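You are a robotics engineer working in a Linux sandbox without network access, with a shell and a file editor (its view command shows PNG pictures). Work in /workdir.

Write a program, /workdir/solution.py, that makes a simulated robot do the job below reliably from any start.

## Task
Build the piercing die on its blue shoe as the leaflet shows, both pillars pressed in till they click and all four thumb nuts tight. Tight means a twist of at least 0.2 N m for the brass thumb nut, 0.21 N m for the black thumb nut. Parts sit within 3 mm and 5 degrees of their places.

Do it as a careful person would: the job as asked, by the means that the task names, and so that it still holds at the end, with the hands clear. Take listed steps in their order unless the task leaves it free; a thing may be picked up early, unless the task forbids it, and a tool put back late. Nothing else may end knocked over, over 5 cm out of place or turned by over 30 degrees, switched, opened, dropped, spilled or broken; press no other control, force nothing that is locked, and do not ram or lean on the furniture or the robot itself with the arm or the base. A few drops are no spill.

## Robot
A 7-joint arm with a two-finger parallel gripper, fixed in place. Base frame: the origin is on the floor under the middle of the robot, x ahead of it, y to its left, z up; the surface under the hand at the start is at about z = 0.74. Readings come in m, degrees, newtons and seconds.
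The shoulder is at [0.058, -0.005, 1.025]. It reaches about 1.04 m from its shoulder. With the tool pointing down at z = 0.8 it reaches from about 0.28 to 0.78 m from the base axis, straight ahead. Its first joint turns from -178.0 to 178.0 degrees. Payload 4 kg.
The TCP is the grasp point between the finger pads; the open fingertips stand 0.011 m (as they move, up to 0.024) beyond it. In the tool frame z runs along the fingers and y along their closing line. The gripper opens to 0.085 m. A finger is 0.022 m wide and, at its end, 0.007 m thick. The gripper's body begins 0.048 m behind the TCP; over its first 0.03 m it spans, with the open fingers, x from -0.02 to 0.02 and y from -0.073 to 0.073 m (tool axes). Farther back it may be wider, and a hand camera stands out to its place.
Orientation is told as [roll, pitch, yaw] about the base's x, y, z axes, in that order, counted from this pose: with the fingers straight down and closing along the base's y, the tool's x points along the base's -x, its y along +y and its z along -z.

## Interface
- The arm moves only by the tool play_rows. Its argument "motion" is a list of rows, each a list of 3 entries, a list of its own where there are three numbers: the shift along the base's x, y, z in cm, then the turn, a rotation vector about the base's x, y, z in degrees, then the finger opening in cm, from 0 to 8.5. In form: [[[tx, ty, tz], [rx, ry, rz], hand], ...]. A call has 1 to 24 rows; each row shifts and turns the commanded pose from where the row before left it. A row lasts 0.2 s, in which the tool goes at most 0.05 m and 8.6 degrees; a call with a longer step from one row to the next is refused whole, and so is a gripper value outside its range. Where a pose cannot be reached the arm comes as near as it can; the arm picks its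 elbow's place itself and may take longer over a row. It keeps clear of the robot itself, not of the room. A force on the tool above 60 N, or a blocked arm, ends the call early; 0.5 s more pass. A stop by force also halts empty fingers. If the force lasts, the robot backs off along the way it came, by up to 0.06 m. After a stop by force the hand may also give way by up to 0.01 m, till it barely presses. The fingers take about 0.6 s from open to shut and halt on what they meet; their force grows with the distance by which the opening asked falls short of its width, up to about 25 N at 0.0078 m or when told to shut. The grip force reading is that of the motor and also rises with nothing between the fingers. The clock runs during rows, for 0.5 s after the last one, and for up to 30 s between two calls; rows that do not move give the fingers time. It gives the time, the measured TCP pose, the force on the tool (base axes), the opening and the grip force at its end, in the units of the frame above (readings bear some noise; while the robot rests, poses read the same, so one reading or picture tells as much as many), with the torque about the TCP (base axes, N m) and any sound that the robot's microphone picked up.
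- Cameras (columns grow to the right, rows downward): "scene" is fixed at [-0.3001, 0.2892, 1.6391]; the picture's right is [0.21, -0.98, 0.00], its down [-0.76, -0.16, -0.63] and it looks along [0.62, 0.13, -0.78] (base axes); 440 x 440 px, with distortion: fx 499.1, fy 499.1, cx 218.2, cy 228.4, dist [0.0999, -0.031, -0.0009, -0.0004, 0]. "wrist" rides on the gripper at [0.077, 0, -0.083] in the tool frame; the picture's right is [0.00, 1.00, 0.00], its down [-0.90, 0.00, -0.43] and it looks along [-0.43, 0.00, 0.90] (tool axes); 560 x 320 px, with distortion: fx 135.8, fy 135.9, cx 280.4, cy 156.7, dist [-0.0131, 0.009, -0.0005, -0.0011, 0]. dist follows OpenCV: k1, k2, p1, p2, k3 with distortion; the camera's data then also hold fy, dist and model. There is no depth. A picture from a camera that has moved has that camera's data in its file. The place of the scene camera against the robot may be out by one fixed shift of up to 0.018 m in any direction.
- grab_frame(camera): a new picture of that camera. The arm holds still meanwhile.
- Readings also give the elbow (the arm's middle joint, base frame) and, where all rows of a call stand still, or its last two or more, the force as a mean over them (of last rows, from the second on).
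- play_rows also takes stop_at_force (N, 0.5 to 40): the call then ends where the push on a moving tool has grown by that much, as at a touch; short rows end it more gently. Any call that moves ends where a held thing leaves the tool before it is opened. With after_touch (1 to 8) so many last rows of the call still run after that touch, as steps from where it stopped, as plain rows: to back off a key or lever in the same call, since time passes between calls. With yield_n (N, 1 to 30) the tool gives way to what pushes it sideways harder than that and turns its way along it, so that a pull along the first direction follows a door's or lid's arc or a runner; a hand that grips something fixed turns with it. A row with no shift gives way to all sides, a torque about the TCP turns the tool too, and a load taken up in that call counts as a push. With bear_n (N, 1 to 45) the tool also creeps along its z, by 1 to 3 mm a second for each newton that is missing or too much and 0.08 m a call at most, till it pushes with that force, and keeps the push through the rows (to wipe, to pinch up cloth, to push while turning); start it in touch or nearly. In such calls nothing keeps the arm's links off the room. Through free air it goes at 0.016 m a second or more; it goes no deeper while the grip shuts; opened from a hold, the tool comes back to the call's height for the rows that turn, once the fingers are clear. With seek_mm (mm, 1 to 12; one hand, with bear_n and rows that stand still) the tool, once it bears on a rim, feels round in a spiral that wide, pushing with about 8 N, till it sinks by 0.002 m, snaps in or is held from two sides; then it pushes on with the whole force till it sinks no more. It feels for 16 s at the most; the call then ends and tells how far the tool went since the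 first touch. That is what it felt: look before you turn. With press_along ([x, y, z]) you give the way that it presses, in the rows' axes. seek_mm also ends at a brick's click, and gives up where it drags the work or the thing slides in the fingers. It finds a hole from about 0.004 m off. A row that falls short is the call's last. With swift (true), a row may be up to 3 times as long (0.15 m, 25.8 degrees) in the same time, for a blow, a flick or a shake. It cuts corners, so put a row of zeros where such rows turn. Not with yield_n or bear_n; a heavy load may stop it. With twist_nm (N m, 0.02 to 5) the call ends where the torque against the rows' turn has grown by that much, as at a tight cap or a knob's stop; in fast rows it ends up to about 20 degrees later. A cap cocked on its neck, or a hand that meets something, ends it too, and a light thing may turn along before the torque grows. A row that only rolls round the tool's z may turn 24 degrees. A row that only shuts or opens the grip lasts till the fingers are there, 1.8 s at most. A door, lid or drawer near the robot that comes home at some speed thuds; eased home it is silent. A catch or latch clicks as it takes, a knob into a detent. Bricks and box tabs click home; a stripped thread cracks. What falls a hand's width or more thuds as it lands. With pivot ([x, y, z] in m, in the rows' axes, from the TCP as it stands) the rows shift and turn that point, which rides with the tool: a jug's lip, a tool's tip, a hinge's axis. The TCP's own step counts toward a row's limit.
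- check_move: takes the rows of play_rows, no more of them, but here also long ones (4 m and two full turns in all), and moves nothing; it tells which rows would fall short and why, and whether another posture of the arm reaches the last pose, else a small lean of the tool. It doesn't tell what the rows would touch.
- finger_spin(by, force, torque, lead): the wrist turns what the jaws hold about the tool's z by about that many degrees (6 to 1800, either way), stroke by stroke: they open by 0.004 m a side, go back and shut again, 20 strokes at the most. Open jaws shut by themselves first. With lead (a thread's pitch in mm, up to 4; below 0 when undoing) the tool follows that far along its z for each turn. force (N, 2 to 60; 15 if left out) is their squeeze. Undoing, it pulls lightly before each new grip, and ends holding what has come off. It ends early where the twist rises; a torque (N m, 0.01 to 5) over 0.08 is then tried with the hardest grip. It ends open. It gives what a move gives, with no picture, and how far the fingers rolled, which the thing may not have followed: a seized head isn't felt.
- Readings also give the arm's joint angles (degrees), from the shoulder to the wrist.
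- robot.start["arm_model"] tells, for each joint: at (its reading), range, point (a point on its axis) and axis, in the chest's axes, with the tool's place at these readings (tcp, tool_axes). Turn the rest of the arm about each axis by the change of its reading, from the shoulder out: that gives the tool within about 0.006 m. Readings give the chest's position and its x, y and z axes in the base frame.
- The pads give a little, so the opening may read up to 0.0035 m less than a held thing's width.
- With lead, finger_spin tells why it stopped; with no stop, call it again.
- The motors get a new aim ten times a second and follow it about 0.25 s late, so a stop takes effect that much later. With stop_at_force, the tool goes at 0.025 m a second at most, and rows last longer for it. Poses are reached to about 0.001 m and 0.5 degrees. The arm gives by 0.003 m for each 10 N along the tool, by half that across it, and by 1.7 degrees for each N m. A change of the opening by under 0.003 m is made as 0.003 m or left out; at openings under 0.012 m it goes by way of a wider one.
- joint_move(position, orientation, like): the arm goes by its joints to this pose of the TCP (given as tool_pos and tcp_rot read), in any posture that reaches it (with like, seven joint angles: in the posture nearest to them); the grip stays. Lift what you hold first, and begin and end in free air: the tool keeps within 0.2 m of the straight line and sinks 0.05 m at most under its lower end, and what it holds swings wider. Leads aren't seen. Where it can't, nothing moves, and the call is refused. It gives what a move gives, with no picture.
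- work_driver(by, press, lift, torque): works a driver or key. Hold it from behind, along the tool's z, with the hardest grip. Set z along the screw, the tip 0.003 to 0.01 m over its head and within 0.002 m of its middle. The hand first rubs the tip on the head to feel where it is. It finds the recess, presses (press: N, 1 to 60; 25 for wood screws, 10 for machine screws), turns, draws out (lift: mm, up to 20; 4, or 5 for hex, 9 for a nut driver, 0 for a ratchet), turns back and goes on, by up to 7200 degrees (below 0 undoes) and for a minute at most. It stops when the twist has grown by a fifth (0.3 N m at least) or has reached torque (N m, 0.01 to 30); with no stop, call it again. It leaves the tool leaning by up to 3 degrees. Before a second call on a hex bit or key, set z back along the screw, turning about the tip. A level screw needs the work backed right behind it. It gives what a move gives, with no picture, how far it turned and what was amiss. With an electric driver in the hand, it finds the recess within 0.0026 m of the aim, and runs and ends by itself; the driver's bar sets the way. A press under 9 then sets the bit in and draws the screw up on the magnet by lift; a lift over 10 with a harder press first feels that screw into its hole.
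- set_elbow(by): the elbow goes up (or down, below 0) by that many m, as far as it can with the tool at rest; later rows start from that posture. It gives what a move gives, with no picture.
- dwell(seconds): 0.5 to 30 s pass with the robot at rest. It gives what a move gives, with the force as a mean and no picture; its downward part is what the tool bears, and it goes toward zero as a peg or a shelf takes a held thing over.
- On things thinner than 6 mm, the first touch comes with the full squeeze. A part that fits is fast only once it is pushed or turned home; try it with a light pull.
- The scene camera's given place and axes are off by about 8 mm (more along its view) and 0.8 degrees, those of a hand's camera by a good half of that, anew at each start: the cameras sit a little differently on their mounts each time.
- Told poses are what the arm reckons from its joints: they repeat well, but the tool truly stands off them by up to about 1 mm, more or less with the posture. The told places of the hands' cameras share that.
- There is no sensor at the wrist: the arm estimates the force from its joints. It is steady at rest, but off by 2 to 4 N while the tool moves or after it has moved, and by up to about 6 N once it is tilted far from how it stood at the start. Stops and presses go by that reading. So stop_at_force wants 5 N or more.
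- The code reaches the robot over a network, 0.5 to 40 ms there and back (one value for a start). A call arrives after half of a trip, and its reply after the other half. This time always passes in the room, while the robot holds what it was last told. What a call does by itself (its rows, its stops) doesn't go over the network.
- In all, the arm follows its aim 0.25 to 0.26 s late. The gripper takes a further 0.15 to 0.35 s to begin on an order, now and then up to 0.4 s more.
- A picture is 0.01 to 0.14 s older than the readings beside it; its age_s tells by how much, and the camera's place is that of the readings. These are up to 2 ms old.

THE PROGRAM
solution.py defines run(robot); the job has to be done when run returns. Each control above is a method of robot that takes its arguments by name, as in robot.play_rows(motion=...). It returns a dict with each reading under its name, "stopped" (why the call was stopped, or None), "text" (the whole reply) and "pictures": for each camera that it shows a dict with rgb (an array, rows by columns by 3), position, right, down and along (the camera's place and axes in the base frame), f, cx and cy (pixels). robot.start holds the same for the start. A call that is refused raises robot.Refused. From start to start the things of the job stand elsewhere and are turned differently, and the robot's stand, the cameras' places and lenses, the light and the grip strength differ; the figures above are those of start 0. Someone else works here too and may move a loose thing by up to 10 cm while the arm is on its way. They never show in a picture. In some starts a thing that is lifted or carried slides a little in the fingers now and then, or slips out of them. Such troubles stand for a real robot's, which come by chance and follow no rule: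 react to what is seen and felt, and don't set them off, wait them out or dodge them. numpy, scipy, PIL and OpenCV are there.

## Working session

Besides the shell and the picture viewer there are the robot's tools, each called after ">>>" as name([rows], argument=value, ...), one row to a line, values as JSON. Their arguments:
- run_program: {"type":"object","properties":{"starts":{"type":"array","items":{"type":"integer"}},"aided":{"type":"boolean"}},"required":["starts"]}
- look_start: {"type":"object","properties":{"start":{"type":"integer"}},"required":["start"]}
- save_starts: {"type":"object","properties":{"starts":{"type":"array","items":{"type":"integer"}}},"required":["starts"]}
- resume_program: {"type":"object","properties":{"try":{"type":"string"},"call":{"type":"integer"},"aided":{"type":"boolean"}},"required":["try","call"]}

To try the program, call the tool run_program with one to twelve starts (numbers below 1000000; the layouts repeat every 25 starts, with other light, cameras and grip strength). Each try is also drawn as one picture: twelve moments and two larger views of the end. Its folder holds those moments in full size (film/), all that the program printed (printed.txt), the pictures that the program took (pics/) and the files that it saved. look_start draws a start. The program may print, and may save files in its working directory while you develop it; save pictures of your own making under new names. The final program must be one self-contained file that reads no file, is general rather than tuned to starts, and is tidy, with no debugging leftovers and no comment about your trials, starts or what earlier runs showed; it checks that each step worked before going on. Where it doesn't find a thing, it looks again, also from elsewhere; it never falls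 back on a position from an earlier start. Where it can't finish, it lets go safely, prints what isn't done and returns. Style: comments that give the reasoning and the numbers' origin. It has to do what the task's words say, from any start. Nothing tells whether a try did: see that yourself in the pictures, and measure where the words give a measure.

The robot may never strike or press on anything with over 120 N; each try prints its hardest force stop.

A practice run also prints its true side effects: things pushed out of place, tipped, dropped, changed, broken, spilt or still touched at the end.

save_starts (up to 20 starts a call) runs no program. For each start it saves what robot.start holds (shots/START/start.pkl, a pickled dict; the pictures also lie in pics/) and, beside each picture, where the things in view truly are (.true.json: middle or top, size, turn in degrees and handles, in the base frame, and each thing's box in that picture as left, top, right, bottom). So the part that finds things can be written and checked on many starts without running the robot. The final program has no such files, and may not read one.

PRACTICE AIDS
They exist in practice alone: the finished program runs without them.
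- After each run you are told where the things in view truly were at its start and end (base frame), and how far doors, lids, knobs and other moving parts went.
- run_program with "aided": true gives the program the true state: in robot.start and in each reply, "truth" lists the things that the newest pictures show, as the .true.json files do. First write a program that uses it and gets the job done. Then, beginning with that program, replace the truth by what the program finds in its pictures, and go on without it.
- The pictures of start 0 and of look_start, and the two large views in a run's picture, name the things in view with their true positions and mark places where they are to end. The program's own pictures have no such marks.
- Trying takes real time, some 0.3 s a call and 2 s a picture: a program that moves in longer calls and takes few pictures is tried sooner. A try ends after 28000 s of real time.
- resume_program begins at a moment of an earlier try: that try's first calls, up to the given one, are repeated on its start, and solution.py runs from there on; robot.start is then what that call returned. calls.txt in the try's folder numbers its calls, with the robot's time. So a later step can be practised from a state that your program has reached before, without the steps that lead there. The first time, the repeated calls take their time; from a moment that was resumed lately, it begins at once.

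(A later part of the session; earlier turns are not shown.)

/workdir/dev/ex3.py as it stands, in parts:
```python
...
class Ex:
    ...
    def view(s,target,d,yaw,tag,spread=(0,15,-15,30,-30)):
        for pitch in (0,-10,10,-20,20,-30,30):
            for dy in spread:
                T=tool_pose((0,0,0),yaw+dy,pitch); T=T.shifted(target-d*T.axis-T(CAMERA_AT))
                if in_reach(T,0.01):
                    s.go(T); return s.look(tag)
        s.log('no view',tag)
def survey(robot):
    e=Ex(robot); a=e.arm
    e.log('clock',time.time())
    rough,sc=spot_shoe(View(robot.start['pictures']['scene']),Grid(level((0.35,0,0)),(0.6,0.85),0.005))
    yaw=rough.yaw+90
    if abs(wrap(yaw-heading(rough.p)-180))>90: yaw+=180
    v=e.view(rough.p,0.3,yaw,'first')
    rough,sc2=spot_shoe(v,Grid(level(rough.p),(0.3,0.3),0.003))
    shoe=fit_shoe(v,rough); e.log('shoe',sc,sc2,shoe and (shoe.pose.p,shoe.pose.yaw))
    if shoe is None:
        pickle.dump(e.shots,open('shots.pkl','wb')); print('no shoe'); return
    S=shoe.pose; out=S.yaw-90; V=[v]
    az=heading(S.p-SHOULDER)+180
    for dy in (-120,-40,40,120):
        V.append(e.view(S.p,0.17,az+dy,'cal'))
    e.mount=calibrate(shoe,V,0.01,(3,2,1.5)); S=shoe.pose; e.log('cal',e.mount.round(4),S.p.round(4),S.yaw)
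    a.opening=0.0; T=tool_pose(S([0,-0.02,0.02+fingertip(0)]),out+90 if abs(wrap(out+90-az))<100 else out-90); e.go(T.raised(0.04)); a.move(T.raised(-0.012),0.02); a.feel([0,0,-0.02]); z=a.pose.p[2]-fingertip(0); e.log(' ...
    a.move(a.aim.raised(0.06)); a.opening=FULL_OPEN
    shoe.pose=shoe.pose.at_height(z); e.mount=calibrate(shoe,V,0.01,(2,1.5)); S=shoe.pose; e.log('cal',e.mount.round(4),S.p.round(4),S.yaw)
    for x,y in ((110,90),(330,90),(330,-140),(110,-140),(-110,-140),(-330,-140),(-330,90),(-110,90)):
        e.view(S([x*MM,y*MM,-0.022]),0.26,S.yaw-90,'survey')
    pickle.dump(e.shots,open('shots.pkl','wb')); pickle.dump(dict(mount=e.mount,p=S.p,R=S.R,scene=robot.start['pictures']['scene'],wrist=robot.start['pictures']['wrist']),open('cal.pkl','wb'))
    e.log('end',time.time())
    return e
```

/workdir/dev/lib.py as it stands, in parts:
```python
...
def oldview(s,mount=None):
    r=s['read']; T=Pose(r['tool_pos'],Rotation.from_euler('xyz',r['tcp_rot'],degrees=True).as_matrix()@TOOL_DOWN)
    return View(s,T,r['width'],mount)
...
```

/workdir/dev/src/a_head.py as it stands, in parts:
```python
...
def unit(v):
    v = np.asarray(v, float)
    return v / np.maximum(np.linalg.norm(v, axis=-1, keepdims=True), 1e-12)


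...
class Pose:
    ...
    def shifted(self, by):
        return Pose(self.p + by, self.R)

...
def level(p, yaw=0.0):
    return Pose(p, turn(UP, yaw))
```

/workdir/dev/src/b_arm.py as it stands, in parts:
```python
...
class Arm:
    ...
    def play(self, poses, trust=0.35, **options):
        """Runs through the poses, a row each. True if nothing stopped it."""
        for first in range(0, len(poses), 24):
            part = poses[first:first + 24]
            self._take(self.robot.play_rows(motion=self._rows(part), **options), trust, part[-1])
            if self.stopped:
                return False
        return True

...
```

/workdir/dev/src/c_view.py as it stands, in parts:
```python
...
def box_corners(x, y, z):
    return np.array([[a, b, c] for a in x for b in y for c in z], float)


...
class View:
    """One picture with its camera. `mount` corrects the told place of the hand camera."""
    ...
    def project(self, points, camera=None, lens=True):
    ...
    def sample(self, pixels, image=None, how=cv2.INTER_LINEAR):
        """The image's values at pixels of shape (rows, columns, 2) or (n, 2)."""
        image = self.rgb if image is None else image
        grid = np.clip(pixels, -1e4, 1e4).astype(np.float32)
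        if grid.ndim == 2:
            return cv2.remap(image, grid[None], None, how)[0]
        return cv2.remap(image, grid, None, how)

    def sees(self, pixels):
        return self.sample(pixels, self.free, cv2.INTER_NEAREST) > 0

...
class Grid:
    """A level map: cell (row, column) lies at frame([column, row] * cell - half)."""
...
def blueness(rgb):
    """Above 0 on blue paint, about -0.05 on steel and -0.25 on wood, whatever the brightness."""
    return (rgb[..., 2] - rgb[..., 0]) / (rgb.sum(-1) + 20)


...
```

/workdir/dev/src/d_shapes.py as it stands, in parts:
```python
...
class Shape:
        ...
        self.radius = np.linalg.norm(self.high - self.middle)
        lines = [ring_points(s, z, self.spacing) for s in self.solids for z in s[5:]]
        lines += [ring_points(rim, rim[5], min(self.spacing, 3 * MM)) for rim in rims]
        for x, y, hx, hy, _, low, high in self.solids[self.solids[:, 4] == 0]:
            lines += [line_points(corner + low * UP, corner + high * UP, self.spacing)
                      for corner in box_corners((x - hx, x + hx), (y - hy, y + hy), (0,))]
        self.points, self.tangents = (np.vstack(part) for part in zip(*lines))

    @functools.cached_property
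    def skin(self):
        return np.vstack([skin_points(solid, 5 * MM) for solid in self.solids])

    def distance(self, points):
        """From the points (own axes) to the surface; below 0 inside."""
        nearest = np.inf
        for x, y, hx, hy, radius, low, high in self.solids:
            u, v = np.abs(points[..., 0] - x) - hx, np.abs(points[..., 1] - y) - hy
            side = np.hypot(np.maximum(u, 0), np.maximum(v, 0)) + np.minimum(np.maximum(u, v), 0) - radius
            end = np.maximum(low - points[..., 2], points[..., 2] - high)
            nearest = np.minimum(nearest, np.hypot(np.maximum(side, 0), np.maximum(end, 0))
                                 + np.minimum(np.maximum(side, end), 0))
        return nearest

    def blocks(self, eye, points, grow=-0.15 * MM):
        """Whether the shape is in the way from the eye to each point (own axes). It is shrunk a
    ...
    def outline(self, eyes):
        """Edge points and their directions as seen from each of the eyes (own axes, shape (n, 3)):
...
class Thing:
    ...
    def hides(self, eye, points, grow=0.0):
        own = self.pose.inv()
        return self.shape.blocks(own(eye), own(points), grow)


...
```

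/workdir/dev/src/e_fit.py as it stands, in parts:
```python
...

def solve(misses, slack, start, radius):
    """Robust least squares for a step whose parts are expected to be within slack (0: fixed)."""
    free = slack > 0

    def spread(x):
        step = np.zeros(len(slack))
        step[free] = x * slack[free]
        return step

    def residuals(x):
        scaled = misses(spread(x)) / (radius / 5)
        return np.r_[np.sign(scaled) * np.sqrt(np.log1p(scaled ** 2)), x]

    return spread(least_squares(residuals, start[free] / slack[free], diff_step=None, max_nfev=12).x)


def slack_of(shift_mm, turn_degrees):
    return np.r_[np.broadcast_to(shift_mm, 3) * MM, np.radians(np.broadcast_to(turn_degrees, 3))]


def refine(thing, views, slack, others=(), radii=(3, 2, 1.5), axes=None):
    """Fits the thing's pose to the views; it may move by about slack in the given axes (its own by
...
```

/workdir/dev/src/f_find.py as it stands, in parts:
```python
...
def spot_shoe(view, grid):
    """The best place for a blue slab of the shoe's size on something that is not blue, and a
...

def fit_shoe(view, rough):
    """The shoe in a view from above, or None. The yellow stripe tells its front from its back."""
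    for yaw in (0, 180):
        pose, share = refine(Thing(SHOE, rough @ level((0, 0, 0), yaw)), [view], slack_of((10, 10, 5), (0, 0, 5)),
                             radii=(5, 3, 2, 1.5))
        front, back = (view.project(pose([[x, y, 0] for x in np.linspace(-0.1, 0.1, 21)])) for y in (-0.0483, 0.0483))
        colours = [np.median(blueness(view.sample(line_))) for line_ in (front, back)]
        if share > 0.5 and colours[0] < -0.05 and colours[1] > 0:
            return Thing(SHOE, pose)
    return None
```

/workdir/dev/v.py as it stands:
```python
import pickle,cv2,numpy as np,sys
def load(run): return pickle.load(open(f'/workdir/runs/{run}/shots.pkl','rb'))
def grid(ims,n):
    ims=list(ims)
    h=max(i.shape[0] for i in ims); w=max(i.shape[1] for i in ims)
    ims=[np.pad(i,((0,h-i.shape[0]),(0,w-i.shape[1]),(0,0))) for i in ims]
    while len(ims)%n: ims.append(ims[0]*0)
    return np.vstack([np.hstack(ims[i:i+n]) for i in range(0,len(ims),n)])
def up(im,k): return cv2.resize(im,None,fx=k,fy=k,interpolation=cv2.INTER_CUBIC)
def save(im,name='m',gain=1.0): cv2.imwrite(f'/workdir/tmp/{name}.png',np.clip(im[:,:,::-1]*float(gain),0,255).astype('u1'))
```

View /workdir/tmp/m.png

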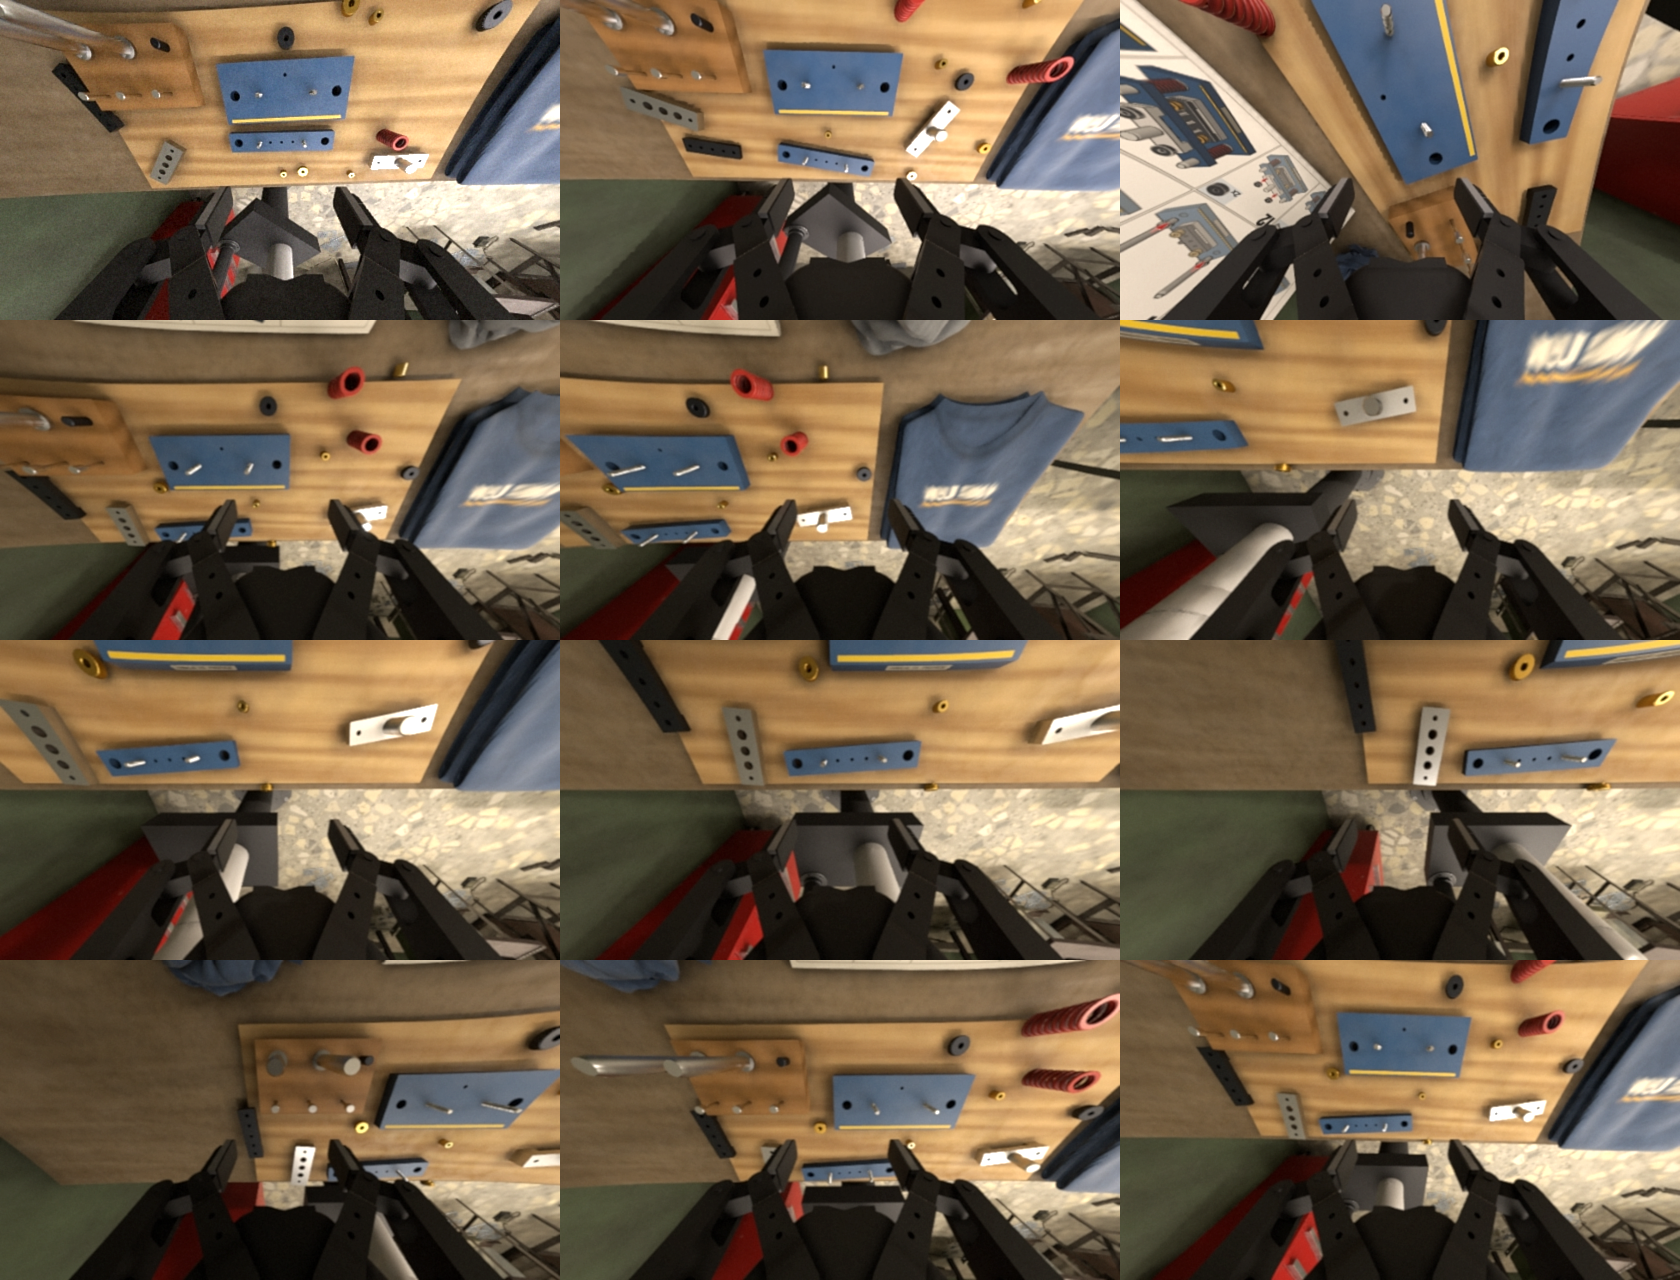

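```bash
cd /workdir/dev && cat > t3.py <<'EOF'
from lib import *
f=sorted(glob.glob('/workdir/runs/014_start2/pics/*wrist.png'))[1]
j=json.load(open(f[:-3]+'json')); print(j.keys())
j['rgb']=cv2.imread(f)[:,:,::-1]
for v in (View(j),oldview(load('014_start0')[0]),oldview(load('014_start8')[0])):
    rough,sc=spot_shoe(v,Grid(level(v.camera.p),(0.3,0.3),0.003))
    for yaw in (0,180):
        pose, share = refine(Thing(SHOE, rough @ level((0, 0, 0), yaw)), [v], slack_of((10, 10, 5), (0, 0, 5)),radii=(5, 3, 2, 1.5))
        print(pose.p.round(4),round(pose.yaw,1),round(share,2),[np.median(v.sample(v.project(pose([[x, y, 0] for x in np.linspace(-0.1, 0.1, 21)]))),0).round() for y in (-0.0483,-0.04,0.0483)])
EOF
python3 t3.py
```

```text
dict_keys(['position', 'right', 'down', 'along', 'f', 'cx', 'cy', 'fy', 'dist', 'model', 'age_s'])
[0.5007 0.384  0.7797] 134.8 0.54 [array([64., 50., 34.], dtype=float32), array([ 66.,  86., 111.], dtype=float32), array([ 76.,  93., 120.], dtype=float32)]
[0.498  0.3812 0.7793] -45.2 0.41 [array([ 81.,  89., 102.], dtype=float32), array([ 71.,  90., 117.], dtype=float32), array([68., 78., 94.], dtype=float32)]
[0.3926 0.4191 0.7757] 136.1 0.4 [array([ 67.,  86., 112.], dtype=float32), array([ 67.,  86., 112.], dtype=float32), array([176., 154.,  95.], dtype=float32)]
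[0.3912 0.4175 0.7764] -44.9 0.86 [array([204., 174.,  92.], dtype=float32), array([ 72.,  88., 111.], dtype=float32), array([ 66.,  86., 112.], dtype=float32)]
[ 0.5138 -0.0312  0.766 ] 90.3 0.44 [array([60., 75., 92.], dtype=float32), array([61., 76., 92.], dtype=float32), array([177., 149.,  81.], dtype=float32)]
[ 0.5134 -0.0313  0.767 ] -89.8 0.86 [array([180., 151.,  80.], dtype=float32), array([65., 78., 92.], dtype=float32), array([60., 75., 92.], dtype=float32)]
```

```bash
cd /workdir/dev && python3 - <<'EOF'
p='/workdir/dev/src/c_view.py'; s=open(p).read()
s=s.replace('''    def sees(self, pixels):''','''    @functools.cached_property
    def slopes(self):
        """The colour structure tensor (xx, xy, yy), relative to the brightness around."""
        smooth = cv2.GaussianBlur(self.rgb, (0, 0), 0.6)
        scale = 8 * (cv2.GaussianBlur(self.rgb.mean(2), (0, 0), 2)[..., None] + 25)
        dx, dy = cv2.Sobel(smooth, -1, 1, 0) / scale, cv2.Sobel(smooth, -1, 0, 1) / scale
        return np.dstack([(dx * dx).sum(2), (dx * dy).sum(2), (dy * dy).sum(2)])

    def sees(self, pixels):''')
s=s.replace('''        if grid.ndim == 2:
            return cv2.remap(image, grid[None], None, how)[0]
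        return cv2.remap(image, grid, None, how)''','''        count = grid.size // 2
        # remap wants a map of fewer than 32767 rows and columns.
        rows = np.resize(grid, (count // 1024 + 1, 1024, 2))
        values = cv2.remap(image, rows, None, how).reshape((-1,) + image.shape[2:])
        return values[:count].reshape(grid.shape[:-1] + image.shape[2:])''')
s=s.replace('''"""The image's values at pixels of shape (rows, columns, 2) or (n, 2)."""''','''"""The image's values at the pixels (the picture's own by default)."""''')
open(p,'w').write(s)
p='/workdir/dev/src/e_fit.py'; s=open(p).read()
s=s.replace('''def solve(misses''','''def edge_scores(view, thing, shifts, others=()):
    """For each shift of the thing: how many of its edge points lie on a step in colour that runs
    their way, and how many are in sight."""
    eye = view.camera.p
    points, tangents, visible = thing.shape.outline(thing.pose.inv()(eye)[None])
    points, tangents = thing.pose(points[0, visible[0]]), tangents[visible[0]] @ thing.pose.R.T
    keep = np.ones(len(points), bool)
    for other in others:
        keep &= ~other.hides(eye, points + unit(eye - points) * MM)
    points, tangents = points[keep], tangents[keep]
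    tx, ty = unit(view.project(points + 0.1 * MM * tangents) - view.project(points)).T
    pixels = view.project(points + shifts[:, None])
    xx, xy, yy = np.moveaxis(view.sample(pixels, view.slopes), -1, 0)
    across = np.sqrt(np.maximum((ty * ty - tx * tx) * (xx - yy) - 4 * tx * ty * xy, 0))
    seen = view.sees(pixels)
    return np.sum(seen * across / (across + 0.1), 1), seen.sum(1)


def search(things, views, shifts, others=()):
    """The best of the things (poses of one shape), each tried with all the shifts, and its score."""
    best = (None, -1.0)
    for thing in things:
        hits, seen = np.sum([edge_scores(view, thing, shifts, others) for view in views], 0)
        scores = hits / (seen + 0.1 * seen.max() + 5)
        if scores.max() > best[1]:
            best = (Thing(thing.shape, thing.pose.shifted(shifts[scores.argmax()])), scores.max())
    return best


def lattice(reach, step, heights=(0.0,)):
    """Level shifts within reach."""
    steps = np.arange(-round(reach / step), round(reach / step) + 1) * step
    shifts = box_corners(steps, steps, heights)
    return shifts[np.hypot(shifts[:, 0], shifts[:, 1]) < reach + step / 2]


def solve(misses''')
s=s.replace(", diff_step=None","")
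open(p,'w').write(s)
p='/workdir/dev/src/f_find.py'; s=open(p).read()
old=s[s.index("def fit_shoe"):]
new='''def fit_shoe(view, rough):
    """The shoe in a view from above, or None. The yellow stripe tells its front from its back."""
    tries = [Thing(SHOE, rough @ level((0, 0, 0), yaw + flip)) for yaw in np.arange(-6, 7, 1.5) for flip in (0, 180)]
    shoe, _ = search(tries, [view], lattice(0.024, 0.002, (-0.006, 0, 0.006)))
    shoe.pose, share = refine(shoe, [view], slack_of((5, 5, 5), (0, 0, 3)))
    front, back = (np.median(blueness(view.sample(view.project(shoe.pose(box_corners(
        np.linspace(-0.1, 0.1, 21), [y], [0])))))) for y in (-0.0483, 0.0483))
    return shoe if share > 0.6 and front < -0.1 and back > 0 else None
'''
s=s.replace(old,new)
open(p,'w').write(s)
p='/workdir/dev/src/b_arm.py'; s=open(p).read()
s=s.replace("""            if self.stopped:
                return False
        return True""","""            if self.stopped or np.linalg.norm(part[-1].p - self.pose.p) > 8 * MM:
                return False
        return True""").replace("True if nothing stopped it.","True if it got to their end.")
open(p,'w').write(s)
EOF
cat > t3.py <<'EOF'
from lib import *
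f=sorted(glob.glob('/workdir/runs/014_start2/pics/*wrist.png'))[1]
j=json.load(open(f[:-3]+'json'))
j['rgb']=cv2.imread(f)[:,:,::-1]
for v in (View(j),oldview(load('014_start0')[0]),oldview(load('014_start8')[0])):
    t=time.time();rough,sc=spot_shoe(v,Grid(level(v.camera.p),(0.3,0.3),0.003))
    s=fit_shoe(v,rough); print(rough.p,rough.yaw,s.pose.p,s.pose.yaw,time.time()-t)
EOF
python3 t3.py
python3 - <<'EOF'
p='/workdir/dev/ex3.py'; s=open(p).read()
s=s.replace("((110,90),(330,90),(330,-140),(110,-140),(-110,-140),(-330,-140),(-330,90),(-110,90))","((110,90),(330,90),(330,-130),(110,-130),(-110,-130),(-330,-130),(-330,90),(-110,90))")
open(p,'w').write(s)
EOF
```

```text
[0.4994 0.3856 0.774 ] 136.0 [0.4937683  0.37715743 0.77971726] -45.19403013684454 1.1088085174560547
[0.3947 0.4205 0.774 ] 136.0 [0.39121631 0.41750729 0.77642613] -44.94279590523015 1.118161678314209
[ 0.5163 -0.0311  0.774 ] 92.0 [ 0.51340021 -0.03125104  0.76694595] -89.77740111278048 1.12215256690979
```

>>> run_program(starts=[1,2,3,4,30,6,7,9,10,11,12,13])

```text
start 1: the program ran to its end; ended at 48 s after 30 calls; force stops 0; side effects: none; picture: runs/015_start1/film.png
truly, at the start (base frame, m): die spring middle [0.426, 0.242, 0.779], turned -126.0 degrees; die spring middle [0.67, 0.293, 0.779], turned -33.0 degrees; die block middle [0.134, 0.525, 0.76], turned -77.0 degrees; stripper plate middle [0.045, 0.461, 0.758], turned -64.0 degrees; punch holder middle [0.274, 0.274, 0.775], turned 121.0 degrees; shank plate middle [0.441, 0.1, 0.779], turned 121.0 degrees; stop pin middle [0.301, 0.612, 0.785], turned -45.0 degrees; die button middle [0.54, 0.409, 0.76], turned -73.0 degrees; piercing punch middle [0.152, 0.661, 0.785], turned -45.0 degrees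; die button middle [0.712, 0.209, 0.76], turned -10.0 degrees; piercing punch middle [0.194, 0.619, 0.785], turned -45.0 degrees; die button middle [0.571, 0.186, 0.76], turned 168.0 degrees; piercing punch middle [0.237, 0.576, 0.785], turned -45.0 degrees; guide pillar middle [0.205, 0.707, 0.825], turned -45.0 degrees; guide pillar middle [0.255, 0.658, 0.825], turned -45.0 degrees; brass thumb nut middle [0.529, 0.048, 0.759], turned 93.0 degrees
truly, at the end (base frame, m): die spring middle [0.426, 0.242, 0.779], turned -126.0 degrees; die spring middle [0.67, 0.293, 0.779], turned -33.0 degrees; die block middle [0.134, 0.525, 0.76], turned -77.0 degrees; stripper plate middle [0.045, 0.461, 0.758], turned -64.0 degrees; punch holder middle [0.274, 0.274, 0.775], turned 121.0 degrees; shank plate middle [0.441, 0.1, 0.779], turned 121.0 degrees; stop pin middle [0.301, 0.612, 0.785], turned -45.0 degrees; die button middle [0.54, 0.409, 0.76], turned -73.0 degrees; piercing punch middle [0.152, 0.661, 0.785], turned -45.0 degrees; die button middle [0.712, 0.209, 0.76], turned -10.0 degrees; piercing punch middle [0.194, 0.619, 0.785], turned -45.0 degrees; die button middle [0.571, 0.186, 0.76], turned 168.0 degrees; piercing punch middle [0.237, 0.576, 0.785], turned -45.0 degrees; guide pillar middle [0.205, 0.707, 0.825], turned -45.0 degrees; guide pillar middle [0.255, 0.658, 0.825], turned -45.0 degrees; brass thumb nut middle [0.529, 0.048, 0.759], turned 93.0 degrees

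start 2: the program ran to its end; ended at 50 s after 30 calls; force stops 0; side effects: none; picture: runs/015_start2/film.png
truly, at the start (base frame, m): die spring middle [0.583, 0.143, 0.779], turned 48.0 degrees; die spring middle [0.813, 0.314, 0.755], turned -50.0 degrees; die block middle [0.165, 0.491, 0.76], turned 4.0 degrees; stripper plate middle [0.203, 0.669, 0.755], turned 67.0 degrees; punch holder middle [0.411, 0.315, 0.775], turned 134.0 degrees; shank plate middle [0.569, 0.067, 0.779], turned -45.0 degrees; stop pin middle [0.407, 0.576, 0.785], turned -45.0 degrees; die button middle [0.347, 0.25, 0.76], turned -167.0 degrees; piercing punch middle [0.258, 0.626, 0.785], turned -45.0 degrees; die button middle [0.467, 0.116, 0.76], turned -127.0 degrees; piercing punch middle [0.301, 0.583, 0.785], turned -45.0 degrees; die button middle [0.678, 0.344, 0.76], turned 1.0 degrees; piercing punch middle [0.343, 0.541, 0.785], turned -45.0 degrees; guide pillar middle [0.311, 0.672, 0.825], turned -45.0 degrees; guide pillar middle [0.361, 0.622, 0.825], turned -45.0 degrees; brass thumb nut middle [0.658, 0.389, 0.759], turned 153.0 degrees
truly, at the end (base frame, m): die spring middle [0.583, 0.143, 0.779], turned 48.0 degrees; die spring middle [0.813, 0.314, 0.755], turned -50.0 degrees; die block middle [0.165, 0.491, 0.76], turned 4.0 degrees; stripper plate middle [0.203, 0.669, 0.755], turned 67.0 degrees; punch holder middle [0.411, 0.315, 0.775], turned 134.0 degrees; shank plate middle [0.569, 0.067, 0.779], turned -45.0 degrees; stop pin middle [0.407, 0.576, 0.785], turned -45.0 degrees; die button middle [0.347, 0.25, 0.76], turned -167.0 degrees; piercing punch middle [0.258, 0.626, 0.785], turned -45.0 degrees; die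 button middle [0.467, 0.116, 0.76], turned -127.0 degrees; piercing punch middle [0.301, 0.583, 0.785], turned -45.0 degrees; die button middle [0.678, 0.344, 0.76], turned 1.0 degrees; piercing punch middle [0.343, 0.541, 0.785], turned -45.0 degrees; guide pillar middle [0.311, 0.672, 0.825], turned -45.0 degrees; guide pillar middle [0.361, 0.622, 0.825], turned -45.0 degrees; brass thumb nut middle [0.658, 0.389, 0.759], turned 153.0 degrees

start 3: the program ran to its end; ended at 51 s after 31 calls; force stops 0; side effects: none; picture: runs/015_start3/film.png
truly, at the start (base frame, m): die spring middle [0.501, -0.261, 0.779], turned -37.0 degrees; die spring middle [0.609, -0.225, 0.779], turned 43.0 degrees; die block middle [0.347, 0.221, 0.76], turned -164.0 degrees; stripper plate middle [0.329, 0.131, 0.758], turned -4.0 degrees; punch holder middle [0.355, -0.08, 0.775], turned -90.0 degrees; shank plate middle [0.35, -0.355, 0.779], turned -90.0 degrees; stop pin middle [0.595, 0.12, 0.785], turned -90.0 degrees; die button middle [0.611, -0.087, 0.76], turned 102.0 degrees; piercing punch middle [0.525, 0.26, 0.785], turned -90.0 degrees; die button middle [0.648, -0.163, 0.76], turned 127.0 degrees; piercing punch middle [0.525, 0.2, 0.785], turned -90.0 degrees; die button middle [0.352, -0.227, 0.76], turned -72.0 degrees; piercing punch middle [0.525, 0.14, 0.785], turned -90.0 degrees; guide pillar middle [0.595, 0.255, 0.825], turned -90.0 degrees; guide pillar middle [0.595, 0.185, 0.825], turned -90.0 degrees; brass thumb nut middle [0.305, -0.243, 0.759], turned 9.0 degrees
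truly, at the end (base frame, m): die spring middle [0.501, -0.261, 0.779], turned -37.0 degrees; die spring middle [0.609, -0.225, 0.779], turned 43.0 degrees; die block middle [0.347, 0.221, 0.76], turned -164.0 degrees; stripper plate middle [0.329, 0.131, 0.758], turned -4.0 degrees; punch holder middle [0.355, -0.08, 0.775], turned -90.0 degrees; shank plate middle [0.35, -0.355, 0.779], turned -90.0 degrees; stop pin middle [0.595, 0.12, 0.785], turned -90.0 degrees; die button middle [0.611, -0.087, 0.76], turned 102.0 degrees; piercing punch middle [0.525, 0.26, 0.785], turned -90.0 degrees; die button middle [0.648, -0.163, 0.76], turned 127.0 degrees; piercing punch middle [0.525, 0.2, 0.785], turned -90.0 degrees; die button middle [0.352, -0.227, 0.76], turned -72.0 degrees; piercing punch middle [0.525, 0.14, 0.785], turned -90.0 degrees; guide pillar middle [0.595, 0.255, 0.825], turned -90.0 degrees; guide pillar middle [0.595, 0.185, 0.825], turned -90.0 degrees; brass thumb nut middle [0.305, -0.243, 0.759], turned 9.0 degrees

start 4: the program ran to its end; ended at 55 s after 32 calls; force stops 0; side effects: none; picture: runs/015_start4/film.png
truly, at the start (base frame, m): die spring middle [0.628, -0.123, 0.779], turned 90.0 degrees; die spring middle [0.627, -0.247, 0.779], turned 17.0 degrees; die block middle [0.369, 0.084, 0.76], turned 84.0 degrees; stripper plate middle [0.33, 0.221, 0.758], turned -160.0 degrees; punch holder middle [0.385, -0.2, 0.775], turned 75.0 degrees; shank plate middle [0.35, -0.405, 0.779], turned -90.0 degrees; stop pin middle [0.595, 0.07, 0.785], turned -90.0 degrees; die button middle [0.512, -0.282, 0.76], turned -13.0 degrees; piercing punch middle [0.525, 0.21, 0.785], turned -90.0 degrees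; die button middle [0.545, -0.401, 0.76], turned -45.0 degrees; piercing punch middle [0.525, 0.15, 0.785], turned -90.0 degrees; die button middle [0.458, -0.366, 0.76], turned -127.0 degrees; piercing punch middle [0.525, 0.09, 0.785], turned -90.0 degrees; guide pillar middle [0.595, 0.205, 0.825], turned -90.0 degrees; guide pillar middle [0.595, 0.135, 0.825], turned -90.0 degrees; brass thumb nut middle [0.281, -0.421, 0.759], turned -69.0 degrees
truly, at the end (base frame, m): die spring middle [0.628, -0.123, 0.779], turned 90.0 degrees; die spring middle [0.627, -0.247, 0.779], turned 17.0 degrees; die block middle [0.369, 0.084, 0.76], turned 84.0 degrees; stripper plate middle [0.33, 0.221, 0.758], turned -160.0 degrees; punch holder middle [0.385, -0.2, 0.775], turned 75.0 degrees; shank plate middle [0.35, -0.405, 0.779], turned -90.0 degrees; stop pin middle [0.595, 0.07, 0.785], turned -90.0 degrees; die button middle [0.512, -0.282, 0.76], turned -13.0 degrees; piercing punch middle [0.525, 0.21, 0.785], turned -90.0 degrees; die button middle [0.545, -0.401, 0.76], turned -45.0 degrees; piercing punch middle [0.525, 0.15, 0.785], turned -90.0 degrees; die button middle [0.458, -0.366, 0.76], turned -127.0 degrees; piercing punch middle [0.525, 0.09, 0.785], turned -90.0 degrees; guide pillar middle [0.595, 0.205, 0.825], turned -90.0 degrees; guide pillar middle [0.595, 0.135, 0.825], turned -90.0 degrees; brass thumb nut middle [0.281, -0.421, 0.759], turned -69.0 degrees

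start 30: the program ran to its end; ended at 55 s after 32 calls; force stops 0; side effects: none; picture: runs/015_start30/film.png
truly, at the start (base frame, m): die spring middle [0.571, -0.398, 0.779], turned -76.0 degrees; die spring middle [0.367, -0.294, 0.779], turned -71.0 degrees; die block middle [0.408, 0.087, 0.76], turned -2.0 degrees; stripper plate middle [0.369, 0.2, 0.758], turned -91.0 degrees; punch holder middle [0.348, -0.14, 0.775], turned 87.0 degrees; shank plate middle [0.35, -0.405, 0.779], turned -90.0 degrees; stop pin middle [0.595, 0.07, 0.785], turned -90.0 degrees; die button middle [0.464, -0.372, 0.76], turned -126.0 degrees; piercing punch middle [0.525, 0.21, 0.785], turned -90.0 degrees; die button middle [0.586, -0.446, 0.76], turned 126.0 degrees; piercing punch middle [0.525, 0.15, 0.785], turned -90.0 degrees; die button middle [0.667, -0.372, 0.748], turned 87.0 degrees; piercing punch middle [0.525, 0.09, 0.785], turned -90.0 degrees; guide pillar middle [0.595, 0.205, 0.825], turned -90.0 degrees; guide pillar middle [0.595, 0.135, 0.825], turned -90.0 degrees; brass thumb nut middle [0.629, -0.31, 0.759], turned -112.0 degrees
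truly, at the end (base frame, m): die spring middle [0.571, -0.398, 0.779], turned -76.0 degrees; die spring middle [0.367, -0.294, 0.779], turned -71.0 degrees; die block middle [0.408, 0.087, 0.76], turned -2.0 degrees; stripper plate middle [0.369, 0.2, 0.758], turned -91.0 degrees; punch holder middle [0.348, -0.14, 0.775], turned 87.0 degrees; shank plate middle [0.35, -0.405, 0.779], turned -90.0 degrees; stop pin middle [0.595, 0.07, 0.785], turned -90.0 degrees; die button middle [0.464, -0.372, 0.76], turned -126.0 degrees; piercing punch middle [0.525, 0.21, 0.785], turned -90.0 degrees; die button middle [0.586, -0.446, 0.76], turned 126.0 degrees; piercing punch middle [0.525, 0.15, 0.785], turned -90.0 degrees; die button middle [0.667, -0.372, 0.748], turned 87.0 degrees; piercing punch middle [0.525, 0.09, 0.785], turned -90.0 degrees; guide pillar middle [0.595, 0.205, 0.825], turned -90.0 degrees; guide pillar middle [0.595, 0.135, 0.825], turned -90.0 degrees; brass thumb nut middle [0.629, -0.31, 0.759], turned -112.0 degrees

start 6: the program ran to its end; ended at 56 s after 33 calls; force stops 0; side effects: none; picture: runs/015_start6/film.png
truly, at the start (base frame, m): die spring middle [0.464, -0.49, 0.779], turned -124.0 degrees; die spring middle [0.689, -0.408, 0.755], turned 89.0 degrees; die block middle [0.463, 0.085, 0.76], turned 80.0 degrees; stripper plate middle [0.521, 0.268, 0.758], turned -165.0 degrees; punch holder middle [0.355, -0.083, 0.775], turned -76.0 degrees; shank plate middle [0.291, -0.403, 0.779], turned -85.0 degrees; stop pin middle [0.595, 0.07, 0.785], turned -90.0 degrees; die button middle [0.518, -0.381, 0.76], turned -143.0 degrees; piercing punch middle [0.525, 0.21, 0.785], turned -90.0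 degrees; die button middle [0.613, -0.193, 0.76], turned -41.0 degrees; piercing punch middle [0.525, 0.15, 0.785], turned -90.0 degrees; die button middle [0.365, -0.447, 0.76], turned 37.0 degrees; piercing punch middle [0.525, 0.09, 0.785], turned -90.0 degrees; guide pillar middle [0.595, 0.205, 0.825], turned -90.0 degrees; guide pillar middle [0.595, 0.135, 0.825], turned -90.0 degrees; brass thumb nut middle [0.301, -0.236, 0.759], turned 9.0 degrees
truly, at the end (base frame, m): die spring middle [0.464, -0.49, 0.779], turned -124.0 degrees; die spring middle [0.689, -0.408, 0.755], turned 89.0 degrees; die block middle [0.463, 0.085, 0.76], turned 80.0 degrees; stripper plate middle [0.521, 0.268, 0.758], turned -165.0 degrees; punch holder middle [0.355, -0.083, 0.775], turned -76.0 degrees; shank plate middle [0.291, -0.403, 0.779], turned -85.0 degrees; stop pin middle [0.595, 0.07, 0.785], turned -90.0 degrees; die button middle [0.518, -0.381, 0.76], turned -143.0 degrees; piercing punch middle [0.525, 0.21, 0.785], turned -90.0 degrees; die button middle [0.613, -0.193, 0.76], turned -41.0 degrees; piercing punch middle [0.525, 0.15, 0.785], turned -90.0 degrees; die button middle [0.365, -0.447, 0.76], turned 37.0 degrees; piercing punch middle [0.525, 0.09, 0.785], turned -90.0 degrees; guide pillar middle [0.595, 0.205, 0.825], turned -90.0 degrees; guide pillar middle [0.595, 0.135, 0.825], turned -90.0 degrees; brass thumb nut middle [0.301, -0.236, 0.759], turned 9.0 degrees

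start 7: the program ran to its end; ended at 48 s after 30 calls; force stops 0; side effects: none; picture: runs/015_start7/film.png
truly, at the start (base frame, m): die spring middle [0.768, 0.288, 0.779], turned 156.0 degrees; die spring middle [0.585, 0.418, 0.779], turned -97.0 degrees; die block middle [0.059, 0.601, 0.76], turned 74.0 degrees; stripper plate middle [0.117, 0.444, 0.758], turned -63.0 degrees; punch holder middle [0.308, 0.336, 0.775], turned -45.0 degrees; shank plate middle [0.523, 0.099, 0.779], turned 138.0 degrees; stop pin middle [0.336, 0.647, 0.785], turned -45.0 degrees; die button middle [0.272, 0.464, 0.76], turned -19.0 degrees; piercing punch middle [0.187, 0.696, 0.785], turned -45.0 degrees; die button middle [0.438, 0.315, 0.76], turned 167.0 degrees; piercing punch middle [0.23, 0.654, 0.785], turned -45.0 degrees; die button middle [0.524, 0.265, 0.76], turned 32.0 degrees; piercing punch middle [0.272, 0.612, 0.785], turned -45.0 degrees; guide pillar middle [0.24, 0.742, 0.825], turned -45.0 degrees; guide pillar middle [0.29, 0.693, 0.825], turned -45.0 degrees; brass thumb nut middle [0.45, 0.204, 0.759], turned 156.0 degrees
truly, at the end (base frame, m): die spring middle [0.768, 0.288, 0.779], turned 156.0 degrees; die spring middle [0.585, 0.418, 0.779], turned -97.0 degrees; die block middle [0.059, 0.601, 0.76], turned 74.0 degrees; stripper plate middle [0.117, 0.444, 0.758], turned -63.0 degrees; punch holder middle [0.308, 0.336, 0.775], turned -45.0 degrees; shank plate middle [0.523, 0.099, 0.779], turned 138.0 degrees; stop pin middle [0.336, 0.647, 0.785], turned -45.0 degrees; die button middle [0.272, 0.464, 0.76], turned -19.0 degrees; piercing punch middle [0.187, 0.696, 0.785], turned -45.0 degrees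; die button middle [0.438, 0.315, 0.76], turned 167.0 degrees; piercing punch middle [0.23, 0.654, 0.785], turned -45.0 degrees; die button middle [0.524, 0.265, 0.76], turned 32.0 degrees; piercing punch middle [0.272, 0.612, 0.785], turned -45.0 degrees; guide pillar middle [0.24, 0.742, 0.825], turned -45.0 degrees; guide pillar middle [0.29, 0.693, 0.825], turned -45.0 degrees; brass thumb nut middle [0.45, 0.204, 0.759], turned 156.0 degrees

start 9: the program ran to its end; ended at 56 s after 33 calls; force stops 0; side effects: none; picture: runs/015_start9/film.png
truly, at the start (base frame, m): die spring middle [0.565, -0.477, 0.779], turned -22.0 degrees; die spring middle [0.64, -0.141, 0.779], turned -76.0 degrees; die block middle [0.431, 0.072, 0.76], turned 17.0 degrees; stripper plate middle [0.324, 0.184, 0.758], turned -146.0 degrees; punch holder middle [0.355, -0.13, 0.775], turned -90.0 degrees; shank plate middle [0.397, -0.412, 0.779], turned -26.0 degrees; stop pin middle [0.595, 0.07, 0.785], turned -90.0 degrees; die button middle [0.495, -0.437, 0.76], turned 106.0 degrees; piercing punch middle [0.525, 0.21, 0.785], turned -90.0 degrees; die button middle [0.402, -0.331, 0.76], turned -165.0 degrees; piercing punch middle [0.525, 0.15, 0.785], turned -90.0 degrees; die button middle [0.398, -0.497, 0.76], turned -27.0 degrees; piercing punch middle [0.525, 0.09, 0.785], turned -90.0 degrees; guide pillar middle [0.595, 0.205, 0.825], turned -90.0 degrees; guide pillar middle [0.595, 0.135, 0.825], turned -90.0 degrees; brass thumb nut middle [0.497, -0.478, 0.759], turned 110.0 degrees
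truly, at the end (base frame, m): die spring middle [0.565, -0.477, 0.779], turned -22.0 degrees; die spring middle [0.64, -0.141, 0.779], turned -76.0 degrees; die block middle [0.431, 0.072, 0.76], turned 17.0 degrees; stripper plate middle [0.324, 0.184, 0.758], turned -146.0 degrees; punch holder middle [0.355, -0.13, 0.775], turned -90.0 degrees; shank plate middle [0.397, -0.412, 0.779], turned -26.0 degrees; stop pin middle [0.595, 0.07, 0.785], turned -90.0 degrees; die button middle [0.495, -0.437, 0.76], turned 106.0 degrees; piercing punch middle [0.525, 0.21, 0.785], turned -90.0 degrees; die button middle [0.402, -0.331, 0.76], turned -165.0 degrees; piercing punch middle [0.525, 0.15, 0.785], turned -90.0 degrees; die button middle [0.398, -0.497, 0.76], turned -27.0 degrees; piercing punch middle [0.525, 0.09, 0.785], turned -90.0 degrees; guide pillar middle [0.595, 0.205, 0.825], turned -90.0 degrees; guide pillar middle [0.595, 0.135, 0.825], turned -90.0 degrees; brass thumb nut middle [0.497, -0.478, 0.759], turned 110.0 degrees

start 10: the program ran to its end; ended at 50 s after 31 calls; force stops 0; side effects: none; picture: runs/015_start10/film.png
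truly, at the start (base frame, m): die spring middle [0.369, -0.242, 0.779], turned 110.0 degrees; die spring middle [0.537, -0.179, 0.779], turned 116.0 degrees; die block middle [0.423, 0.288, 0.76], turned 96.0 degrees; stripper plate middle [0.342, 0.448, 0.758], turned -7.0 degrees; punch holder middle [0.355, 0.07, 0.775], turned -90.0 degrees; shank plate middle [0.329, -0.14, 0.779], turned 85.0 degrees; stop pin middle [0.595, 0.27, 0.785], turned -90.0 degrees; die button middle [0.468, -0.105, 0.76], turned 103.0 degrees; piercing punch middle [0.525, 0.41, 0.785], turned -90.0 degrees; die button middle [0.624, 0.135, 0.76], turned 28.0 degrees; piercing punch middle [0.525, 0.35, 0.785], turned -90.0 degrees; die button middle [0.496, -0.302, 0.76], turned -45.0 degrees; piercing punch middle [0.525, 0.29, 0.785], turned -90.0 degrees; guide pillar middle [0.595, 0.405, 0.825], turned -90.0 degrees; guide pillar middle [0.595, 0.335, 0.825], turned -90.0 degrees; brass thumb nut middle [0.589, -0.104, 0.759], turned -153.0 degrees
truly, at the end (base frame, m): die spring middle [0.369, -0.242, 0.779], turned 110.0 degrees; die spring middle [0.537, -0.179, 0.779], turned 116.0 degrees; die block middle [0.423, 0.288, 0.76], turned 96.0 degrees; stripper plate middle [0.342, 0.448, 0.758], turned -7.0 degrees; punch holder middle [0.355, 0.07, 0.775], turned -90.0 degrees; shank plate middle [0.329, -0.14, 0.779], turned 85.0 degrees; stop pin middle [0.595, 0.27, 0.785], turned -90.0 degrees; die button middle [0.468, -0.105, 0.76], turned 103.0 degrees; piercing punch middle [0.525, 0.41, 0.785], turned -90.0 degrees; die button middle [0.624, 0.135, 0.76], turned 28.0 degrees; piercing punch middle [0.525, 0.35, 0.785], turned -90.0 degrees; die button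 middle [0.496, -0.302, 0.76], turned -45.0 degrees; piercing punch middle [0.525, 0.29, 0.785], turned -90.0 degrees; guide pillar middle [0.595, 0.405, 0.825], turned -90.0 degrees; guide pillar middle [0.595, 0.335, 0.825], turned -90.0 degrees; brass thumb nut middle [0.589, -0.104, 0.759], turned -153.0 degrees

start 11: the program ran to its end; ended at 51 s after 31 calls; force stops 0; side effects: none; picture: runs/015_start11/film.png
truly, at the start (base frame, m): die spring middle [0.428, -0.124, 0.779], turned 90.0 degrees; die spring middle [0.535, -0.193, 0.779], turned -67.0 degrees; die block middle [0.423, 0.422, 0.76], turned 174.0 degrees; stripper plate middle [0.308, 0.329, 0.758], turned 85.0 degrees; punch holder middle [0.367, 0.091, 0.775], turned -93.0 degrees; shank plate middle [0.424, -0.283, 0.779], turned 5.0 degrees; stop pin middle [0.595, 0.27, 0.785], turned -90.0 degrees; die button middle [0.619, 0.115, 0.76], turned 100.0 degrees; piercing punch middle [0.525, 0.41, 0.785], turned -90.0 degrees; die button middle [0.434, -0.072, 0.76], turned 151.0 degrees; piercing punch middle [0.525, 0.35, 0.785], turned -90.0 degrees; die button middle [0.301, -0.234, 0.76], turned 83.0 degrees; piercing punch middle [0.525, 0.29, 0.785], turned -90.0 degrees; guide pillar middle [0.595, 0.405, 0.825], turned -90.0 degrees; guide pillar middle [0.595, 0.335, 0.825], turned -90.0 degrees; brass thumb nut middle [0.661, -0.281, 0.75], turned -111.0 degrees
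truly, at the end (base frame, m): die spring middle [0.428, -0.124, 0.779], turned 90.0 degrees; die spring middle [0.535, -0.193, 0.779], turned -67.0 degrees; die block middle [0.423, 0.422, 0.76], turned 174.0 degrees; stripper plate middle [0.308, 0.329, 0.758], turned 85.0 degrees; punch holder middle [0.367, 0.091, 0.775], turned -93.0 degrees; shank plate middle [0.424, -0.283, 0.779], turned 5.0 degrees; stop pin middle [0.595, 0.27, 0.785], turned -90.0 degrees; die button middle [0.619, 0.115, 0.76], turned 100.0 degrees; piercing punch middle [0.525, 0.41, 0.785], turned -90.0 degrees; die button middle [0.434, -0.072, 0.76], turned 151.0 degrees; piercing punch middle [0.525, 0.35, 0.785], turned -90.0 degrees; die button middle [0.301, -0.234, 0.76], turned 83.0 degrees; piercing punch middle [0.525, 0.29, 0.785], turned -90.0 degrees; guide pillar middle [0.595, 0.405, 0.825], turned -90.0 degrees; guide pillar middle [0.595, 0.335, 0.825], turned -90.0 degrees; brass thumb nut middle [0.661, -0.281, 0.75], turned -111.0 degrees

start 12: the program ran to its end; ended at 48 s after 30 calls; force stops 0; side effects: none; picture: runs/015_start12/film.png
truly, at the start (base frame, m): die spring middle [0.584, 0.385, 0.779], turned 179.0 degrees; die spring middle [0.73, 0.269, 0.779], turned -10.0 degrees; die block middle [0.173, 0.59, 0.76], turned -45.0 degrees; stripper plate middle [0.059, 0.563, 0.758], turned 119.0 degrees; punch holder middle [0.313, 0.296, 0.775], turned -66.0 degrees; shank plate middle [0.537, 0.077, 0.779], turned -127.0 degrees; stop pin middle [0.336, 0.647, 0.785], turned -45.0 degrees; die button middle [0.592, 0.313, 0.76], turned -83.0 degrees; piercing punch middle [0.187, 0.697, 0.785], turned -45.0 degrees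; die button middle [0.457, 0.173, 0.76], turned 32.0 degrees; piercing punch middle [0.23, 0.654, 0.785], turned -45.0 degrees; die button middle [0.526, 0.164, 0.76], turned 134.0 degrees; piercing punch middle [0.272, 0.612, 0.785], turned -45.0 degrees; guide pillar middle [0.24, 0.742, 0.825], turned -45.0 degrees; guide pillar middle [0.29, 0.693, 0.825], turned -45.0 degrees; brass thumb nut middle [0.167, 0.375, 0.759], turned -79.0 degrees
truly, at the end (base frame, m): die spring middle [0.584, 0.385, 0.779], turned 179.0 degrees; die spring middle [0.73, 0.269, 0.779], turned -10.0 degrees; die block middle [0.173, 0.59, 0.76], turned -45.0 degrees; stripper plate middle [0.059, 0.563, 0.758], turned 120.0 degrees; punch holder middle [0.313, 0.296, 0.775], turned -66.0 degrees; shank plate middle [0.537, 0.077, 0.779], turned -127.0 degrees; stop pin middle [0.336, 0.647, 0.785], turned -45.0 degrees; die button middle [0.592, 0.313, 0.76], turned -83.0 degrees; piercing punch middle [0.187, 0.697, 0.785], turned -45.0 degrees; die button middle [0.457, 0.173, 0.76], turned 32.0 degrees; piercing punch middle [0.23, 0.654, 0.785], turned -45.0 degrees; die button middle [0.526, 0.164, 0.76], turned 134.0 degrees; piercing punch middle [0.272, 0.612, 0.785], turned -45.0 degrees; guide pillar middle [0.24, 0.742, 0.825], turned -45.0 degrees; guide pillar middle [0.29, 0.693, 0.825], turned -45.0 degrees; brass thumb nut middle [0.167, 0.375, 0.759], turned -79.0 degrees

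start 13: the program ran to its end; ended at 30 s after 30 calls; force stops 0; side effects: none; picture: runs/015_start13/film.png
truly, at the start (base frame, m): die spring middle [0.54, 0.228, 0.779], turned -123.0 degrees; die spring middle [0.566, 0.382, 0.779], turned -135.0 degrees; die block middle [0.12, 0.53, 0.76], turned 96.0 degrees; stripper plate middle [0.094, 0.407, 0.758], turned -44.0 degrees; punch holder middle [0.291, 0.307, 0.775], turned -68.0 degrees; shank plate middle [0.493, 0.045, 0.779], turned -51.0 degrees; stop pin middle [0.336, 0.576, 0.785], turned -45.0 degrees; die button middle [0.376, 0.184, 0.76], turned -8.0 degrees; piercing punch middle [0.187, 0.626, 0.785], turned -45.0 degrees; die button middle [0.482, 0.473, 0.76], turned -54.0 degrees; piercing punch middle [0.23, 0.583, 0.785], turned -45.0 degrees; die button middle [0.724, 0.257, 0.76], turned 0.0 degrees; piercing punch middle [0.272, 0.541, 0.785], turned -45.0 degrees; guide pillar middle [0.24, 0.672, 0.825], turned -45.0 degrees; guide pillar middle [0.29, 0.622, 0.825], turned -45.0 degrees; brass thumb nut middle [0.699, 0.211, 0.759], turned 108.0 degrees
truly, at the end (base frame, m): die spring middle [0.54, 0.228, 0.779], turned -123.0 degrees; die spring middle [0.566, 0.382, 0.779], turned -135.0 degrees; die block middle [0.12, 0.53, 0.76], turned 96.0 degrees; stripper plate middle [0.094, 0.407, 0.758], turned -44.0 degrees; punch holder middle [0.291, 0.307, 0.775], turned -68.0 degrees; shank plate middle [0.493, 0.045, 0.779], turned -51.0 degrees; stop pin middle [0.336, 0.576, 0.785], turned -45.0 degrees; die button middle [0.376, 0.184, 0.76], turned -8.0 degrees; piercing punch middle [0.187, 0.626, 0.785], turned -45.0 degrees; die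 button middle [0.482, 0.473, 0.76], turned -54.0 degrees; piercing punch middle [0.23, 0.583, 0.785], turned -45.0 degrees; die button middle [0.724, 0.257, 0.76], turned 0.0 degrees; piercing punch middle [0.272, 0.541, 0.785], turned -45.0 degrees; guide pillar middle [0.24, 0.672, 0.825], turned -45.0 degrees; guide pillar middle [0.29, 0.622, 0.825], turned -45.0 degrees; brass thumb nut middle [0.699, 0.211, 0.759], turned 108.0 degrees
```

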